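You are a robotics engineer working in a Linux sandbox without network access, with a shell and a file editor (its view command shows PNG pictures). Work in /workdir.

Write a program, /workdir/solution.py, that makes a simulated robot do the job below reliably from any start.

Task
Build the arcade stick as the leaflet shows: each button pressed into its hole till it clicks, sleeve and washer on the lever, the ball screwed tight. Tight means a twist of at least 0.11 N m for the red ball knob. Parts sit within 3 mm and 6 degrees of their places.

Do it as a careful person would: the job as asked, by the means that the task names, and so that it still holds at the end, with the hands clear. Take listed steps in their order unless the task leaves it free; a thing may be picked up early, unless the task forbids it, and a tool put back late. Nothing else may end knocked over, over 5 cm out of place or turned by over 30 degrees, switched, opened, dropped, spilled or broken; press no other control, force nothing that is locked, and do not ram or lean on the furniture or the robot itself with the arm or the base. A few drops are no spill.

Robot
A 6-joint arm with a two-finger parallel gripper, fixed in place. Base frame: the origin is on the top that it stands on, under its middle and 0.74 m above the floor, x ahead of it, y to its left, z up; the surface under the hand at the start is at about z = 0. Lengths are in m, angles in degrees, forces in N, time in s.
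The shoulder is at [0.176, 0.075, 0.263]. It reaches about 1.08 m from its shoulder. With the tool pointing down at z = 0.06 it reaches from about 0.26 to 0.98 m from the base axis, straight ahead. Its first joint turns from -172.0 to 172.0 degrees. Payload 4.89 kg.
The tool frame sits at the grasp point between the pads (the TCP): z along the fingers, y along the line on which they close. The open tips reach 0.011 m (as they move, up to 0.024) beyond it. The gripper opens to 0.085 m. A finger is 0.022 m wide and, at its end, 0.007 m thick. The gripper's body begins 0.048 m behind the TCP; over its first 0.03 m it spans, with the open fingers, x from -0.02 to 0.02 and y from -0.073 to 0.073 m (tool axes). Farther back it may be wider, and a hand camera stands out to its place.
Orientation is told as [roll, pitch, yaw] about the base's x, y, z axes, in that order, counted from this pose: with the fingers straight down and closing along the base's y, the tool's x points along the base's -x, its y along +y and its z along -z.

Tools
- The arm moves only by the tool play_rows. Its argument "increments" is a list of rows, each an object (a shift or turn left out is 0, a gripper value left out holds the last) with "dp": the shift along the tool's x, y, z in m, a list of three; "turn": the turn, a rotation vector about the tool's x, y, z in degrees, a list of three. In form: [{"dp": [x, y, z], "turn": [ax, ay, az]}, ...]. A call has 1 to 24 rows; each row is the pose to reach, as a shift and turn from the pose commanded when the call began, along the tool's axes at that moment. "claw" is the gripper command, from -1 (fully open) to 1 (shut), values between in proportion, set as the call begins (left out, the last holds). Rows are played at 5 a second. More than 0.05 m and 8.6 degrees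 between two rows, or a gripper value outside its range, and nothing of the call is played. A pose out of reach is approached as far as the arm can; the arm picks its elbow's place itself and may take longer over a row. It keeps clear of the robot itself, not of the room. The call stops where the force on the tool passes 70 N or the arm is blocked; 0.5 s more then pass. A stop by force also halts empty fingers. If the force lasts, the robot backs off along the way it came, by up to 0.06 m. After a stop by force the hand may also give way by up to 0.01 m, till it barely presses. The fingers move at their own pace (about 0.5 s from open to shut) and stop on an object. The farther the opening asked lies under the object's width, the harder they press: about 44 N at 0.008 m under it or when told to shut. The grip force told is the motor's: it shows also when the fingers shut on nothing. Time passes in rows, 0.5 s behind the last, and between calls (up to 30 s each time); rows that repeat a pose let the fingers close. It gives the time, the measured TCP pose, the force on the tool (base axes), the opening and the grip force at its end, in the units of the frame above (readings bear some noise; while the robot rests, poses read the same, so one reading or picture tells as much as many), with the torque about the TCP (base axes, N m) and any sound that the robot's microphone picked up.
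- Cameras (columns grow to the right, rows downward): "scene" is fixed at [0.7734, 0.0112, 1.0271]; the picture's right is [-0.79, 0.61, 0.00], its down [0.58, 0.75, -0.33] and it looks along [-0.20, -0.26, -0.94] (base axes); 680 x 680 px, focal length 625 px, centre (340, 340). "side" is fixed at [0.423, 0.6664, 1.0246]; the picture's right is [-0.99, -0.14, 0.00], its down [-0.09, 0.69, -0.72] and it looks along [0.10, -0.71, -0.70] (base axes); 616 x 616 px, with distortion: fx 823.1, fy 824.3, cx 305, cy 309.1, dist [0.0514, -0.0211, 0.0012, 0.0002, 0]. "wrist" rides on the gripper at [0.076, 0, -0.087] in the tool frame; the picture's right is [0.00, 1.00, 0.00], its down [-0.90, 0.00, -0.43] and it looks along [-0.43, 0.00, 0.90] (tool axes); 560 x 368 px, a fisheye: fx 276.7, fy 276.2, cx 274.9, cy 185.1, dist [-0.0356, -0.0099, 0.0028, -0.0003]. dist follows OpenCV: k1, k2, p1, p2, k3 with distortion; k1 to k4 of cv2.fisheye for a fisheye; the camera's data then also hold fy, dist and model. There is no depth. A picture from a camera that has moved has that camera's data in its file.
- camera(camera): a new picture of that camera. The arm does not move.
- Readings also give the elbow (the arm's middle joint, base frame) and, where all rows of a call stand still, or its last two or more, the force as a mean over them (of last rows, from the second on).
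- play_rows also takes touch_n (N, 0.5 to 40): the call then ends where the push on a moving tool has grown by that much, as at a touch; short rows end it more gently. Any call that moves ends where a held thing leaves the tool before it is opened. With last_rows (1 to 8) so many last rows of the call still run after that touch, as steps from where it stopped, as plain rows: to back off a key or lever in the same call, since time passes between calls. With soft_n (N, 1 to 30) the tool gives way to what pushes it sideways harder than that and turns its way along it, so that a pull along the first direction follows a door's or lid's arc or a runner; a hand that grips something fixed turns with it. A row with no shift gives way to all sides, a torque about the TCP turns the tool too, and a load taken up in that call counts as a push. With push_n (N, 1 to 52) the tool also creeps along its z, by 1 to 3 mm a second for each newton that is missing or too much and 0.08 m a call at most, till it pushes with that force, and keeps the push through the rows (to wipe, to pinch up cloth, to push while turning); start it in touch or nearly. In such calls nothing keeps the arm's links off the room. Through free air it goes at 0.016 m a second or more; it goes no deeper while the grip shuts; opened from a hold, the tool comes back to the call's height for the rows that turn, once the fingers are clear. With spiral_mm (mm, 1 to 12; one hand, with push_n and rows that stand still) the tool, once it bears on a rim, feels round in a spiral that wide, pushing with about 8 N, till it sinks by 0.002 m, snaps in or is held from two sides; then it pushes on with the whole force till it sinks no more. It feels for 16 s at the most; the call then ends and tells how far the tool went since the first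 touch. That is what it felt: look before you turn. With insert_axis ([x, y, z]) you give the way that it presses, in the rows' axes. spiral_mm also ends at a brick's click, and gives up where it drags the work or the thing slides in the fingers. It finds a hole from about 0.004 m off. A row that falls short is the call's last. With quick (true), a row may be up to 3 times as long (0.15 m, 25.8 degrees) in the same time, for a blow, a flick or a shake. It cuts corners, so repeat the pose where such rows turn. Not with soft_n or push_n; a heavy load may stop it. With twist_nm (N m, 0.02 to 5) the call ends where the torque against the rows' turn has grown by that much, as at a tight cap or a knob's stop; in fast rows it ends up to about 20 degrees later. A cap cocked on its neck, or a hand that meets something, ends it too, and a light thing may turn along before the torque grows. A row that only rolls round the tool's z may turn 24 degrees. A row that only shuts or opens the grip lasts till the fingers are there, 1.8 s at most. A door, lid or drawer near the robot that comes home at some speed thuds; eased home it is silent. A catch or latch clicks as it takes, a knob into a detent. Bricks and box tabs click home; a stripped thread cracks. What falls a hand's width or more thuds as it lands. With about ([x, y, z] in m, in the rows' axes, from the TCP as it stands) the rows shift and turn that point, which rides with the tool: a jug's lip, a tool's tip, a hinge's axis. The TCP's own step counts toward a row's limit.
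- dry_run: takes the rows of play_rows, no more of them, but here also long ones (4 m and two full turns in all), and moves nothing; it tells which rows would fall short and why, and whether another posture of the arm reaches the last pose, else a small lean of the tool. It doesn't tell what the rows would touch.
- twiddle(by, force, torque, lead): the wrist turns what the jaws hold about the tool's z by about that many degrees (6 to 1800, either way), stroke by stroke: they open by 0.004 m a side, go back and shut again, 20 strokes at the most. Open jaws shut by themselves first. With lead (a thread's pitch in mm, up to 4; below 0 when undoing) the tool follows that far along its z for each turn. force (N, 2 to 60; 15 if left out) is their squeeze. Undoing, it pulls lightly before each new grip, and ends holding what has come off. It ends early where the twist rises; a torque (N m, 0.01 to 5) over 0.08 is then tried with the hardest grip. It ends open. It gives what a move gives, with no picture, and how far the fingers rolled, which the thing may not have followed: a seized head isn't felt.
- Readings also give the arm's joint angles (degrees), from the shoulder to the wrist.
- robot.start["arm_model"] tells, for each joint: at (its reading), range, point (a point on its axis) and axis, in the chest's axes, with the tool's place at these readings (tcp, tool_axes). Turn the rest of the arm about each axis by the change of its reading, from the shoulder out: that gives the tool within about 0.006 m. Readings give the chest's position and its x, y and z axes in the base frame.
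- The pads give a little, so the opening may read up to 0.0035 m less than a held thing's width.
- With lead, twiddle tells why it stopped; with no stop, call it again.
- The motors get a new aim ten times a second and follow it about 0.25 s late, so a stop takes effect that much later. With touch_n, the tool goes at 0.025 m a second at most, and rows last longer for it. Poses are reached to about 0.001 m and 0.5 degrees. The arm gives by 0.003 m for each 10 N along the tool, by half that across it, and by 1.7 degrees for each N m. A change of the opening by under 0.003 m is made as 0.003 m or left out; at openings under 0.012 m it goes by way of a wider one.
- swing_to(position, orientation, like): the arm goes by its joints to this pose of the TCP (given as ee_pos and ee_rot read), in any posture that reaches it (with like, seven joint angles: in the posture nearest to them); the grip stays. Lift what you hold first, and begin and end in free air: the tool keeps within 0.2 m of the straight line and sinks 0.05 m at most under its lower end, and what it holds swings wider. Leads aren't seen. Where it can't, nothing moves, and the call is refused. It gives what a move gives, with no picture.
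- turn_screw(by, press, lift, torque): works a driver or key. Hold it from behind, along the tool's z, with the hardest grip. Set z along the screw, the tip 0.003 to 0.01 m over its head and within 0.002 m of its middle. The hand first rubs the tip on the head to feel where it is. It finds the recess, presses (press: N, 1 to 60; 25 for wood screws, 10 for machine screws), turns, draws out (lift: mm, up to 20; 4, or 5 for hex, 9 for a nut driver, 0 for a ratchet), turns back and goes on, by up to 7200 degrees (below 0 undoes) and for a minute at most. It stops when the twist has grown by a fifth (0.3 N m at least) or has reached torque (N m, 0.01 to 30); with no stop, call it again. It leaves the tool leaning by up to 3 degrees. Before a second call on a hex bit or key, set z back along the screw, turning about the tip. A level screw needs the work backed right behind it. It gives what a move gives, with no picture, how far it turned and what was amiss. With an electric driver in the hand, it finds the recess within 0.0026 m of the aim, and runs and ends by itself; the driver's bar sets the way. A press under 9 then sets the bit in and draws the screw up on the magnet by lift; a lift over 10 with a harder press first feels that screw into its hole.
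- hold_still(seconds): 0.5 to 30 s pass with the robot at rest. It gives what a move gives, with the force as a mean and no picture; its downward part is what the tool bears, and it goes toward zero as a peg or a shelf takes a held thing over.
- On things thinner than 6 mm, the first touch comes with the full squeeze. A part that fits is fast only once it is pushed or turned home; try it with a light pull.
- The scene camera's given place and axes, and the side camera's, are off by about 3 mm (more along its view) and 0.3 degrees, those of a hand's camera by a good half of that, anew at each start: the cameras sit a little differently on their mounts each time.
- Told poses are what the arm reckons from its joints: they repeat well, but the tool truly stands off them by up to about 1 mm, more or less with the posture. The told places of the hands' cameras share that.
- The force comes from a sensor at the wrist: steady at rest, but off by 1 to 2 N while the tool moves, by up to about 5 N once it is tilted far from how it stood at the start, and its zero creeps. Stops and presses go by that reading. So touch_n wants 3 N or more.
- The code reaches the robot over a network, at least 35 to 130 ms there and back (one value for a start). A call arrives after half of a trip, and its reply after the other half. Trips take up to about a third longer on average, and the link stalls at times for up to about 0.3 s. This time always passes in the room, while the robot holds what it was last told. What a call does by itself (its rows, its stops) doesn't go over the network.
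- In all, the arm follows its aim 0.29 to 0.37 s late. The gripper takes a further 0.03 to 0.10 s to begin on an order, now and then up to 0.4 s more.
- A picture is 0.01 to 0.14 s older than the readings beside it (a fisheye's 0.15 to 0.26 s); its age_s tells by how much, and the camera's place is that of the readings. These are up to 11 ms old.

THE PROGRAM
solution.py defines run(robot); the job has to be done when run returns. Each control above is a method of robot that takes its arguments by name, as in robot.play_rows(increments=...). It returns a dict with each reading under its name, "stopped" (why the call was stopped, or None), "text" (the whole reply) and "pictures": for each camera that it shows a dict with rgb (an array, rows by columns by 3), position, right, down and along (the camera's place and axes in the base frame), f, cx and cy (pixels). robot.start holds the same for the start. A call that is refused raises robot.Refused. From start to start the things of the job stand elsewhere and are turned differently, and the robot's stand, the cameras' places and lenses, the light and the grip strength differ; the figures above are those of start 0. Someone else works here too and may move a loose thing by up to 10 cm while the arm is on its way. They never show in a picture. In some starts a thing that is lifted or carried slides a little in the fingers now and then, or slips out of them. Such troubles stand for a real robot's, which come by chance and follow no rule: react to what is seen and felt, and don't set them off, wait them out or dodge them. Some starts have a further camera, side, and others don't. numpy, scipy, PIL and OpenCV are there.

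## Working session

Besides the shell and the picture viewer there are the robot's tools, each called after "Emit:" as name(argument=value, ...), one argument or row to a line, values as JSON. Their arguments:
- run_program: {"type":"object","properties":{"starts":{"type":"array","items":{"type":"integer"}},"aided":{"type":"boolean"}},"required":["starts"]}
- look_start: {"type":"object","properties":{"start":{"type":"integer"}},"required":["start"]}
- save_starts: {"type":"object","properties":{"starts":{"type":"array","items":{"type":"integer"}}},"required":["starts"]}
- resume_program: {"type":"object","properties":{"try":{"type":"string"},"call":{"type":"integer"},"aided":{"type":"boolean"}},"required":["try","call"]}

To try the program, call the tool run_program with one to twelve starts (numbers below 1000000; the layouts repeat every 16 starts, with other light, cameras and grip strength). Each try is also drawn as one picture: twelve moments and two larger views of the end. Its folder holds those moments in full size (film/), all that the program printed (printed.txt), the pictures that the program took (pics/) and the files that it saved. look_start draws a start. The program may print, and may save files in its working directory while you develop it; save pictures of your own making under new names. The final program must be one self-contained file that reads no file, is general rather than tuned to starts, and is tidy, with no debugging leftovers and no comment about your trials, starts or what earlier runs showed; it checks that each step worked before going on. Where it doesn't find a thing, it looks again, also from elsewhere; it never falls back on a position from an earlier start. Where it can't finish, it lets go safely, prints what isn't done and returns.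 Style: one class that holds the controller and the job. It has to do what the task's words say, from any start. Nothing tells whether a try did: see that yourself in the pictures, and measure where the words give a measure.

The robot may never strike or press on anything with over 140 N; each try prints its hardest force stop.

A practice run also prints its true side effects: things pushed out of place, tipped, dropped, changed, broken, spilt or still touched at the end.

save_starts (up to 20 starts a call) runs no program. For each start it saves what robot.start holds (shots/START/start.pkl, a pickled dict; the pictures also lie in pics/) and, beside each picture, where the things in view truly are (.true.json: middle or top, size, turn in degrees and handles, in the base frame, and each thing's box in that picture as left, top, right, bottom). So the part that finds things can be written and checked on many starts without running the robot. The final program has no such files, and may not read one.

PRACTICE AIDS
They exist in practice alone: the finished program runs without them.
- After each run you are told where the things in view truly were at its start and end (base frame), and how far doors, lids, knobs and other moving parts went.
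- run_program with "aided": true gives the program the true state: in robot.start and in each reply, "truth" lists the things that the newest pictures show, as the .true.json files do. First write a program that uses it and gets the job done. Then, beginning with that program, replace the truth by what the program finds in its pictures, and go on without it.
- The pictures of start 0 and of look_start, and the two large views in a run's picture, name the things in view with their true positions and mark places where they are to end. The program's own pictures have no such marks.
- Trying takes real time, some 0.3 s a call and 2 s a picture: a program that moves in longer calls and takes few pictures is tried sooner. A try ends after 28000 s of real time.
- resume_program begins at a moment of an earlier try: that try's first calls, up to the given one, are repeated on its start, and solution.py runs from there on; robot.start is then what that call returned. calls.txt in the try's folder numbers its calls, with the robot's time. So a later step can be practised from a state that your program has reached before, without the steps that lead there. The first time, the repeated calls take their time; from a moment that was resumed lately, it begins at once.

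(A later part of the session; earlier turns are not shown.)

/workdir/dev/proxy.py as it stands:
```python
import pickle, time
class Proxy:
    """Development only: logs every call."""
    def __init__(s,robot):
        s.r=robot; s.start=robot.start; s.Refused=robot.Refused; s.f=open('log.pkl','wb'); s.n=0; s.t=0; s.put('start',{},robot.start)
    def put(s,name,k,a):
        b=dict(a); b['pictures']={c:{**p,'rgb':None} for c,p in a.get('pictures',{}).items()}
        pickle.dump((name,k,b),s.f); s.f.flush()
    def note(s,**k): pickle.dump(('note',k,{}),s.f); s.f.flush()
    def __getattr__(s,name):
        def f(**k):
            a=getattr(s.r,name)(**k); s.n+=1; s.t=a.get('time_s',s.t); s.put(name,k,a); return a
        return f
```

Emit:
run_program(
  starts=[2,3,4,7,8,9,13,15],
  aided=true,
)

```text
start 2: the program ran to its end; ended at 1242 s after 753 calls; force stops 0; side effects: none; picture: runs/012_start2/film.png
truly, at the start (base frame, m): lever sleeve middle [0.619, -0.365, 0.021], turned -156.0 degrees; dust washer middle [0.8, -0.29, 0.018], turned -180.0 degrees; red arcade button middle [0.353, -0.068, 0.016], turned 34.0 degrees; blue arcade button middle [0.949, -0.349, 0.016], turned 53.0 degrees; yellow arcade button middle [0.919, -0.175, 0.025], turned -169.0 degrees; green arcade button middle [0.255, -0.233, 0.016], turned 106.0 degrees; yellow arcade button middle [0.529, -0.341, 0.025], turned -34.0 degrees; green arcade button middle [0.811, -0.204, 0.025], turned 175.0 degrees; red arcade button middle [0.801, -0.395, 0.025], turned -165.0 degrees; blue arcade button middle [0.385, -0.157, 0.025], turned 172.0 degrees; small white arcade button middle [0.422, -0.318, 0.025], turned 164.0 degrees; small orange arcade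 button middle [0.885, -0.224, 0.025], turned -87.0 degrees; red ball knob middle [0.364, -0.319, 0.025], turned -79.0 degrees; arcade stick leaflet middle [0.582, -0.528, 0.133], turned 180.0 degrees; arcade stick case middle [0.6, -0.205, 0.053], turned 180.0 degrees; arcade work board middle [0.6, -0.255, 0.011], turned 180.0 degrees
truly, at the end (base frame, m): lever sleeve middle [0.687, -0.199, 0.076], turned -146.0 degrees; dust washer middle [0.686, -0.199, 0.065], turned -180.0 degrees; red arcade button middle [0.608, -0.214, 0.058], turned 49.0 degrees; blue arcade button middle [0.493, -0.182, 0.058], turned -80.0 degrees; yellow arcade button middle [0.613, -0.173, 0.058], turned -93.0 degrees; green arcade button middle [0.573, -0.188, 0.058], turned 59.0 degrees; yellow arcade button middle [0.528, -0.229, 0.058], turned -138.0 degrees; green arcade button middle [0.488, -0.223, 0.058], turned -150.0 degrees; red arcade button middle [0.533, -0.188, 0.058], turned -166.0 degrees; blue arcade button middle [0.568, -0.229, 0.058], turned -143.0 degrees; small white arcade button middle [0.551, -0.275, 0.058], turned -177.0 degrees; small orange arcade button middle [0.511, -0.275, 0.058], turned -163.0 degrees; red ball knob middle [0.688, -0.198, 0.104], turned -52.0 degrees; arcade stick case middle [0.6, -0.204, 0.053], turned -179.0 degrees; arcade work board middle [0.6, -0.255, 0.011], turned 180.0 degrees; arcade stick leaflet middle [0.582, -0.528, 0.133], turned 180.0 degrees
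Step 6 (green): there is no room for the hand.
Step 11 (sleeve): stopped in row 6: the held thing left the tool; the commanded pose is now the measured one.
Step 11 (sleeve): it cannot be grasped where it is.
Step 13 (ball): it does not go in.
The arcade stick is built.
done 13 calls 753 robot 1242s real 1075s cpu 94s

start 3: the program ran to its end; ended at 977 s after 602 calls; force stops 0; side effects: none; picture: runs/012_start3/film.png
truly, at the start (base frame, m): lever sleeve middle [0.655, -0.445, 0.021], turned -178.0 degrees; dust washer middle [0.75, -0.34, 0.018], turned -180.0 degrees; red arcade button middle [0.359, -0.073, 0.016], turned 31.0 degrees; blue arcade button middle [0.829, -0.445, 0.025], turned -77.0 degrees; yellow arcade button middle [0.682, -0.094, 0.016], turned -142.0 degrees; green arcade button middle [0.196, -0.348, 0.016], turned 56.0 degrees; yellow arcade button middle [0.483, -0.39, 0.025], turned 156.0 degrees; green arcade button middle [0.762, -0.106, 0.016], turned -63.0 degrees; red arcade button middle [0.641, -0.395, 0.025], turned 166.0 degrees; blue arcade button middle [0.353, -0.13, 0.016], turned -178.0 degrees; small white arcade button middle [0.339, -0.294, 0.025], turned 118.0 degrees; small orange arcade button middle [0.861, -0.383, 0.025], turned 62.0 degrees; red ball knob middle [0.272, -0.401, 0.025], turned 173.0 degrees; arcade stick case middle [0.55, -0.255, 0.053], turned 180.0 degrees; arcade work board middle [0.55, -0.305, 0.011], turned 180.0 degrees
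truly, at the end (base frame, m): lever sleeve middle [0.639, -0.251, 0.076], turned -165.0 degrees; dust washer middle [0.639, -0.251, 0.065], turned 179.0 degrees; red arcade button middle [0.558, -0.266, 0.058], turned 30.0 degrees; blue arcade button middle [0.518, -0.28, 0.058], turned -164.0 degrees; yellow arcade button middle [0.478, -0.28, 0.058], turned 156.0 degrees; green arcade button middle [0.523, -0.239, 0.058], turned 15.0 degrees; yellow arcade button middle [0.563, -0.225, 0.058], turned 150.0 degrees; green arcade button middle [0.438, -0.274, 0.058], turned -124.0 degrees; red arcade button middle [0.483, -0.239, 0.058], turned 131.0 degrees; blue arcade button middle [0.443, -0.233, 0.058], turned -14.0 degrees; small white arcade button middle [0.5, -0.326, 0.058], turned 134.0 degrees; small orange arcade button middle [0.46, -0.326, 0.058], turned 41.0 degrees; red ball knob middle [0.638, -0.251, 0.104], turned -143.0 degrees; arcade stick case middle [0.55, -0.256, 0.053], turned -180.0 degrees; arcade work board middle [0.55, -0.305, 0.011], turned 180.0 degrees; arcade stick leaflet middle [0.564, -0.588, 0.133], turned 178.0 degrees
The arcade stick is built.
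done 13 calls 602 robot 977s real 901s cpu 73s

start 4: the program ran to its end; ended at 323 s after 204 calls; force stops 0; side effects: none; picture: runs/012_start4/film.png
truly, at the start (base frame, m): lever sleeve middle [0.111, -0.741, 0.021], turned -180.0 degrees; dust washer middle [0.209, -0.799, 0.018], turned 90.0 degrees; red arcade button middle [0.425, -0.409, 0.016], turned 138.0 degrees; blue arcade button middle [0.206, -0.851, 0.025], turned 72.0 degrees; yellow arcade button middle [0.351, -0.95, 0.016], turned 40.0 degrees; green arcade button middle [0.118, -0.297, 0.025], turned 80.0 degrees; yellow arcade button middle [0.284, -0.399, 0.025], turned -90.0 degrees; green arcade button middle [0.49, -0.882, 0.016], turned 84.0 degrees; red arcade button middle [0.284, -0.799, 0.025], turned -90.0 degrees; blue arcade button middle [0.354, -0.247, 0.016], turned -47.0 degrees; small white arcade button middle [0.097, -0.401, 0.025], turned 152.0 degrees; small orange arcade button middle [0.144, -0.869, 0.025], turned 5.0 degrees; red ball knob middle [0.271, -0.323, 0.025], turned -62.0 degrees
truly, at the end (base frame, m): lever sleeve middle [0.111, -0.741, 0.021], turned -180.0 degrees; dust washer middle [0.209, -0.799, 0.018], turned 90.0 degrees; red arcade button middle [0.425, -0.409, 0.016], turned 138.0 degrees; blue arcade button middle [0.206, -0.851, 0.025], turned 72.0 degrees; yellow arcade button middle [0.351, -0.95, 0.016], turned 40.0 degrees; green arcade button middle [0.118, -0.297, 0.025], turned 80.0 degrees; yellow arcade button middle [0.284, -0.399, 0.025], turned -90.0 degrees; green arcade button middle [0.49, -0.882, 0.016], turned 84.0 degrees; red arcade button middle [0.284, -0.799, 0.025], turned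 -90.0 degrees; blue arcade button middle [0.354, -0.247, 0.016], turned -47.0 degrees; small white arcade button middle [0.141, -0.42, 0.025], turned 152.0 degrees; small orange arcade button middle [0.144, -0.869, 0.025], turned 5.0 degrees; red ball knob middle [0.271, -0.323, 0.025], turned -62.0 degrees; arcade stick leaflet middle [-0.037, -0.596, 0.133], turned 90.0 degrees; arcade stick case middle [0.294, -0.599, 0.053], turned 90.0 degrees; arcade work board middle [0.244, -0.599, 0.011], turned 90.0 degrees
Step 1 (white): there is no room for the hand.
Step 1 (white): there is no room for the hand.
Step 1 (white): there is no room for the hand.
Step 1 (white): there is no room for the hand.
Step 1 (white): there is no room for the hand.
Step 1 (white): there is no room for the hand.
Step 1 (white): there is no room for the hand.
Not done: white, orange, red, blue, yellow, green, yellow, green, red, blue, sleeve, washer, ball.
done 0 calls 204 robot 323s real 309s cpu 33s

start 7: the program ran to its end; ended at 824 s after 515 calls; force stops 0; side effects: lever sleeve is still touched; picture: runs/012_start7/film.png
truly, at the start (base frame, m): lever sleeve middle [0.794, -0.422, 0.007], turned 180.0 degrees; dust washer middle [0.8, -0.29, 0.018], turned -180.0 degrees; red arcade button middle [0.422, 0.002, 0.016], turned 89.0 degrees; blue arcade button middle [0.855, -0.441, 0.016], turned -16.0 degrees; yellow arcade button middle [0.785, 0.012, 0.016], turned 73.0 degrees; green arcade button middle [0.357, -0.322, 0.025], turned -15.0 degrees; yellow arcade button middle [0.548, -0.366, 0.025], turned -65.0 degrees; green arcade button middle [0.852, -0.019, 0.016], turned 110.0 degrees; red arcade button middle [0.746, -0.375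, 0.025], turned -134.0 degrees; blue arcade button middle [0.304, -0.138, 0.025], turned 175.0 degrees; small white arcade button middle [0.603, -0.373, 0.025], turned 166.0 degrees; small orange arcade button middle [0.963, -0.34, 0.013], turned -120.0 degrees; red ball knob middle [0.176, -0.331, 0.016], turned -124.0 degrees; arcade stick leaflet middle [0.603, -0.536, 0.133], turned -179.0 degrees; arcade work board middle [0.6, -0.255, 0.011], turned -180.0 degrees; arcade stick case middle [0.6, -0.205, 0.053], turned -180.0 degrees
truly, at the end (base frame, m): lever sleeve middle [0.563, -0.328, 0.228], turned 166.0 degrees; dust washer middle [0.8, -0.29, 0.018], turned 180.0 degrees; red arcade button middle [0.534, -0.188, 0.058], turned 55.0 degrees; blue arcade button middle [0.494, -0.182, 0.058], turned 133.0 degrees; yellow arcade button middle [0.614, -0.174, 0.058], turned 103.0 degrees; green arcade button middle [0.489, -0.223, 0.058], turned 31.0 degrees; yellow arcade button middle [0.529, -0.229, 0.058], turned -124.0 degrees; green arcade button middle [0.574, -0.188, 0.058], turned 63.0 degrees; red arcade button middle [0.609, -0.215, 0.058], turned -121.0 degrees; blue arcade button middle [0.569, -0.229, 0.058], turned -168.0 degrees; small white arcade button middle [0.551, -0.275, 0.058], turned 170.0 degrees; small orange arcade button middle [0.511, -0.275, 0.058], turned -168.0 degrees; red ball knob middle [0.176, -0.331, 0.016], turned -124.0 degrees; arcade stick case middle [0.601, -0.205, 0.053], turned -180.0 degrees; arcade work board middle [0.6, -0.255, 0.011], turned 180.0 degrees; arcade stick leaflet middle [0.603, -0.536, 0.133], turned -179.0 degrees
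Step 11 (sleeve): it cannot be grasped where it is.
Step 11 (sleeve): there is no room for the hand.
Step 11 (sleeve): there is no room for the hand.
Step 11 (sleeve): there is no room for the hand.
Step 11 (sleeve): there is no room for the hand.
Step 11 (sleeve): there is no room for the hand.
Step 11 (sleeve): there is no room for the hand.
Letting go: there is no room for the hand.
Letting go: there is no room for the hand.
Not done: sleeve, washer, ball.
done 10 calls 515 robot 824s real 741s cpu 64s

start 8: the program ran to its end; ended at 1181 s after 749 calls; force stops 0; side effects: none; picture: runs/012_start8/film.png
truly, at the start (base frame, m): lever sleeve middle [0.633, -0.359, 0.021], turned 92.0 degrees; dust washer middle [0.8, -0.29, 0.018], turned -180.0 degrees; red arcade button middle [0.234, -0.109, 0.016], turned -40.0 degrees; blue arcade button middle [0.87, -0.215, 0.025], turned 0.0 degrees; yellow arcade button middle [0.92, -0.008, 0.016], turned 121.0 degrees; green arcade button middle [0.363, -0.364, 0.025], turned -30.0 degrees; yellow arcade button middle [0.462, -0.391, 0.025], turned 103.0 degrees; green arcade button middle [0.762, -0.042, 0.016], turned -99.0 degrees; red arcade button middle [0.8, -0.215, 0.025], turned 0.0 degrees; blue arcade button middle [0.426, 0.02, 0.016], turned 132.0 degrees; small white arcade button middle [0.414, -0.348, 0.025], turned -4.0 degrees; small orange arcade button middle [0.875, -0.428, 0.013], turned -38.0 degrees; red ball knob middle [0.19, -0.328, 0.017], turned 118.0 degrees; arcade stick leaflet middle [0.602, -0.535, 0.133], turned -179.0 degrees
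truly, at the end (base frame, m): lever sleeve middle [0.688, -0.199, 0.076], turned 105.0 degrees; dust washer middle [0.687, -0.199, 0.065], turned -180.0 degrees; red arcade button middle [0.533, -0.188, 0.058], turned -10.0 degrees; blue arcade button middle [0.569, -0.229, 0.058], turned 2.0 degrees; yellow arcade button middle [0.613, -0.173, 0.058], turned -178.0 degrees; green arcade button middle [0.489, -0.223, 0.058], turned -29.0 degrees; yellow arcade button middle [0.529, -0.229, 0.058], turned 44.0 degrees; green arcade button middle [0.573, -0.188, 0.058], turned -122.0 degrees; red arcade button middle [0.609, -0.214, 0.058], turned 4.0 degrees; blue arcade button middle [0.493, -0.182, 0.058], turned -145.0 degrees; small white arcade button middle [0.551, -0.275, 0.058], turned 12.0 degrees; small orange arcade button middle [0.511, -0.275, 0.058], turned -111.0 degrees; red ball knob middle [0.689, -0.199, 0.104], turned 169.0 degrees; arcade stick case middle [0.601, -0.204, 0.053], turned -180.0 degrees; arcade work board middle [0.6, -0.255, 0.011], turned -180.0 degrees; arcade stick leaflet middle [0.602, -0.535, 0.133], turned -179.0 degrees
Step 13 (ball): it does not go in.
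The arcade stick is built.
done 13 calls 749 robot 1181s real 1020s cpu 92s

start 9: the program ran to its end; ended at 1025 s after 629 calls; force stops 0; side effects: none; picture: runs/012_start9/film.png
truly, at the start (base frame, m): lever sleeve middle [0.441, -0.259, 0.021], turned 150.0 degrees; dust washer middle [0.34, -0.25, 0.018], turned -90.0 degrees; red arcade button middle [0.103, -0.671, 0.016], turned 116.0 degrees; blue arcade button middle [0.427, -0.177, 0.025], turned -105.0 degrees; yellow arcade button middle [0.002, -0.232, 0.016], turned 31.0 degrees; green arcade button middle [0.423, -0.689, 0.025], turned 147.0 degrees; yellow arcade button middle [0.386, -0.57, 0.025], turned 1.0 degrees; green arcade button middle [0.246, -0.132, 0.025], turned -9.0 degrees; red arcade button middle [0.405, -0.331, 0.025], turned -120.0 degrees; blue arcade button middle [0.183, -0.808, 0.016], turned 62.0 degrees; small white arcade button middle [0.446, -0.49, 0.025], turned 34.0 degrees; small orange arcade button middle [0.287, -0.196, 0.025], turned -26.0 degrees; red ball knob middle [0.331, -0.877, 0.016], turned -1.0 degrees; arcade stick case middle [0.255, -0.45, 0.053], turned -90.0 degrees
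truly, at the end (base frame, m): lever sleeve middle [0.25, -0.363, 0.076], turned 120.0 degrees; dust washer middle [0.25, -0.364, 0.065], turned -165.0 degrees; red arcade button middle [0.238, -0.518, 0.058], turned -68.0 degrees; blue arcade button middle [0.279, -0.483, 0.058], turned -149.0 degrees; yellow arcade button middle [0.224, -0.438, 0.058], turned 138.0 degrees; green arcade button middle [0.273, -0.563, 0.058], turned 136.0 degrees; yellow arcade button middle [0.279, -0.523, 0.058], turned 76.0 degrees; green arcade button middle [0.238, -0.478, 0.058], turned -54.0 degrees; red arcade button middle [0.265, -0.443, 0.058], turned -136.0 degrees; blue arcade button middle [0.232, -0.558, 0.058], turned 53.0 degrees; small white arcade button middle [0.325, -0.501, 0.058], turned 36.0 degrees; small orange arcade button middle [0.325, -0.541, 0.058], turned 13.0 degrees; red ball knob middle [0.25, -0.363, 0.104], turned -117.0 degrees; arcade stick case middle [0.255, -0.451, 0.053], turned -90.0 degrees; arcade work board middle [0.305, -0.45, 0.011], turned -90.0 degrees; arcade stick leaflet middle [0.585, -0.464, 0.133], turned -89.0 degrees
One look is left out: stopped in row 6: the arm was blocked (upper arm on something outside); the commanded pose is now the measured one.
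The arcade stick is built.
done 13 calls 629 robot 1025s real 936s cpu 82s

start 13: the program ran to its end; ended at 884 s after 546 calls; force stops 0; side effects: none; picture: runs/012_start13/film.png
truly, at the start (base frame, m): lever sleeve middle [0.662, -0.303, 0.021], turned -141.0 degrees; dust washer middle [0.8, -0.19, 0.018], turned 180.0 degrees; red arcade button middle [0.282, -0.039, 0.025], turned 87.0 degrees; blue arcade button middle [0.884, -0.131, 0.025], turned 17.0 degrees; yellow arcade button middle [0.837, 0.035, 0.016], turned -11.0 degrees; green arcade button middle [0.366, -0.236, 0.025], turned 121.0 degrees; yellow arcade button middle [0.522, -0.303, 0.025], turned 19.0 degrees; green arcade button middle [0.939, 0.008, 0.016], turned -68.0 degrees; red arcade button middle [0.8, -0.115, 0.025], turned 0.0 degrees; blue arcade button middle [0.404, 0.081, 0.016], turned -10.0 degrees; small white arcade button middle [0.4, -0.185, 0.025], turned 0.0 degrees; small orange arcade button middle [0.836, -0.268, 0.025], turned 87.0 degrees; red ball knob middle [0.305, -0.21, 0.025], turned 178.0 degrees; arcade stick case middle [0.6, -0.105, 0.053], turned 180.0 degrees; arcade work board middle [0.6, -0.155, 0.011], turned 180.0 degrees; arcade stick leaflet middle [0.6, -0.435, 0.133], turned 180.0 degrees
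truly, at the end (base frame, m): lever sleeve middle [0.689, -0.101, 0.076], turned -129.0 degrees; dust washer middle [0.688, -0.1, 0.065], turned 179.0 degrees; red arcade button middle [0.534, -0.088, 0.058], turned 75.0 degrees; blue arcade button middle [0.569, -0.129, 0.058], turned 17.0 degrees; yellow arcade button middle [0.529, -0.129, 0.058], turned -87.0 degrees; green arcade button middle [0.489, -0.123, 0.058], turned 137.0 degrees; yellow arcade button middle [0.614, -0.074, 0.058], turned -10.0 degrees; green arcade button middle [0.574, -0.088, 0.058], turned 121.0 degrees; red arcade button middle [0.609, -0.115, 0.058], turned -1.0 degrees; blue arcade button middle [0.494, -0.082, 0.058], turned -23.0 degrees; small white arcade button middle [0.551, -0.175, 0.058], turned 18.0 degrees; small orange arcade button middle [0.511, -0.175, 0.058], turned 144.0 degrees; red ball knob middle [0.689, -0.1, 0.104], turned -136.0 degrees; arcade stick case middle [0.601, -0.105, 0.053], turned -180.0 degrees; arcade work board middle [0.6, -0.155, 0.011], turned 180.0 degrees; arcade stick leaflet middle [0.6, -0.435, 0.133], turned 180.0 degrees
The arcade stick is built.
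done 13 calls 546 robot 884s real 845s cpu 63s

start 15: the program ran to its end; ended at 916 s after 587 calls; force stops 0; side effects: none; picture: runs/012_start15/film.png
truly, at the start (base frame, m): lever sleeve middle [0.578, -0.245, 0.021], turned -122.0 degrees; dust washer middle [0.8, -0.19, 0.018], turned 180.0 degrees; red arcade button middle [0.421, 0.066, 0.016], turned -20.0 degrees; blue arcade button middle [0.866, -0.161, 0.025], turned -153.0 degrees; yellow arcade button middle [0.8, 0.021, 0.016], turned -174.0 degrees; green arcade button middle [0.294, -0.144, 0.025], turned -115.0 degrees; yellow arcade button middle [0.386, -0.197, 0.025], turned 95.0 degrees; green arcade button middle [0.864, 0.049, 0.016], turned 67.0 degrees; red arcade button middle [0.693, -0.299, 0.025], turned 36.0 degrees; blue arcade button middle [0.351, 0.055, 0.016], turned -113.0 degrees; small white arcade button middle [0.629, -0.297, 0.025], turned -63.0 degrees; small orange arcade button middle [0.948, -0.124, 0.013], turned 87.0 degrees; red ball knob middle [0.306, -0.235, 0.025], turned -91.0 degrees; arcade stick leaflet middle [0.6, -0.435, 0.133], turned 180.0 degrees
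truly, at the end (base frame, m): lever sleeve middle [0.688, -0.101, 0.076], turned -106.0 degrees; dust washer middle [0.688, -0.1, 0.065], turned 178.0 degrees; red arcade button middle [0.534, -0.089, 0.058], turned -99.0 degrees; blue arcade button middle [0.569, -0.129, 0.058], turned -120.0 degrees; yellow arcade button middle [0.614, -0.074, 0.058], turned -134.0 degrees; green arcade button middle [0.574, -0.088, 0.058], turned -57.0 degrees; yellow arcade button middle [0.529, -0.13, 0.058], turned 96.0 degrees; green arcade button middle [0.489, -0.124, 0.058], turned 58.0 degrees; red arcade button middle [0.609, -0.115, 0.058], turned 49.0 degrees; blue arcade button middle [0.494, -0.083, 0.058], turned -23.0 degrees; small white arcade button middle [0.551, -0.176, 0.058], turned -64.0 degrees; small orange arcade button middle [0.511, -0.176, 0.058], turned -169.0 degrees; red ball knob middle [0.689, -0.1, 0.104], turned -49.0 degrees; arcade stick case middle [0.601, -0.105, 0.053], turned -180.0 degrees; arcade work board middle [0.6, -0.155, 0.011], turned 180.0 degrees; arcade stick leaflet middle [0.6, -0.435, 0.133], turned 180.0 degrees
The arcade stick is built.
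done 13 calls 587 robot 916s real 858s cpu 61s
```

```bash
cd /workdir; ls; cat mk.sh; wc -l src/*.py dev/*.py; ls runs
```

```text
dev
mk.sh
pics
runs
shots
solution.py
src
start0
survey.py
survey2.py
tmp
#!/bin/bash
# mk.sh: dev build ; mk.sh final ; mk.sh resume RUN CALL
cd /workdir; cat src/a_head.py src/b_vision.py src/c_motion.py src/d_see.py src/e_job.py > solution.py
if [ "$1" != final ]; then
  if [ "$1" = resume ]; then python3 - $2 $3 >> solution.py <<'P'
import sys,pickle
f=open(f'runs/{sys.argv[1]}/log.pkl','rb'); st=None
while True:
    try: n,k,a=pickle.load(f)
    except EOFError: break
    if n=='note' and k['n']<=int(sys.argv[2]): st=k['state']
print(f'RESUME="{pickle.dumps(st).hex()}"')
P
  else echo 'RESUME=None' >> solution.py; fi
  cat dev/proxy.py dev/hooks.py >> solution.py
fi
python3 -c "import solution" && wc -l solution.py
   229 src/a_head.py
   371 src/b_vision.py
   287 src/c_motion.py
   239 src/d_see.py
   240 src/e_job.py
    39 dev/ba.py
    47 dev/base.py
    31 dev/cam.py
    22 dev/data.py
    17 dev/e1.py
    31 dev/e2.py
    20 dev/e3.py
    17 dev/e4.py
    19 dev/e5.py
    22 dev/fake.py
    44 dev/hooks.py
    72 dev/lib.py
    14 dev/mont.py
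    32 dev/ov.py
    25 dev/ov2.py
    13 dev/proxy.py
    13 dev/t1.py
     6 dev/t10.py
    11 dev/t11.py
    12 dev/t12.py
    13 dev/t13.py
    11 dev/t14.py
    15 dev/t15.py
    27 dev/t16.py
     3 dev/t2.py
    14 dev/t3.py
    13 dev/t4.py
    12 dev/t5.py
    19 dev/t6.py
    13 dev/t7.py
    38 dev/t8.py
     9 dev/t9.py
    10 dev/v1.py
     8 dev/world.py
  2078 total
002_start1
004_start0
005_start8
006_start0
007_start0
008_start0
009_start0
010_start15
010_start2
010_start4
010_start7
010_start8
010_start9
011_start0
011_start1
011_start5
012_start13
012_start15
012_start2
012_start3
012_start4
012_start7
012_start8
012_start9
```

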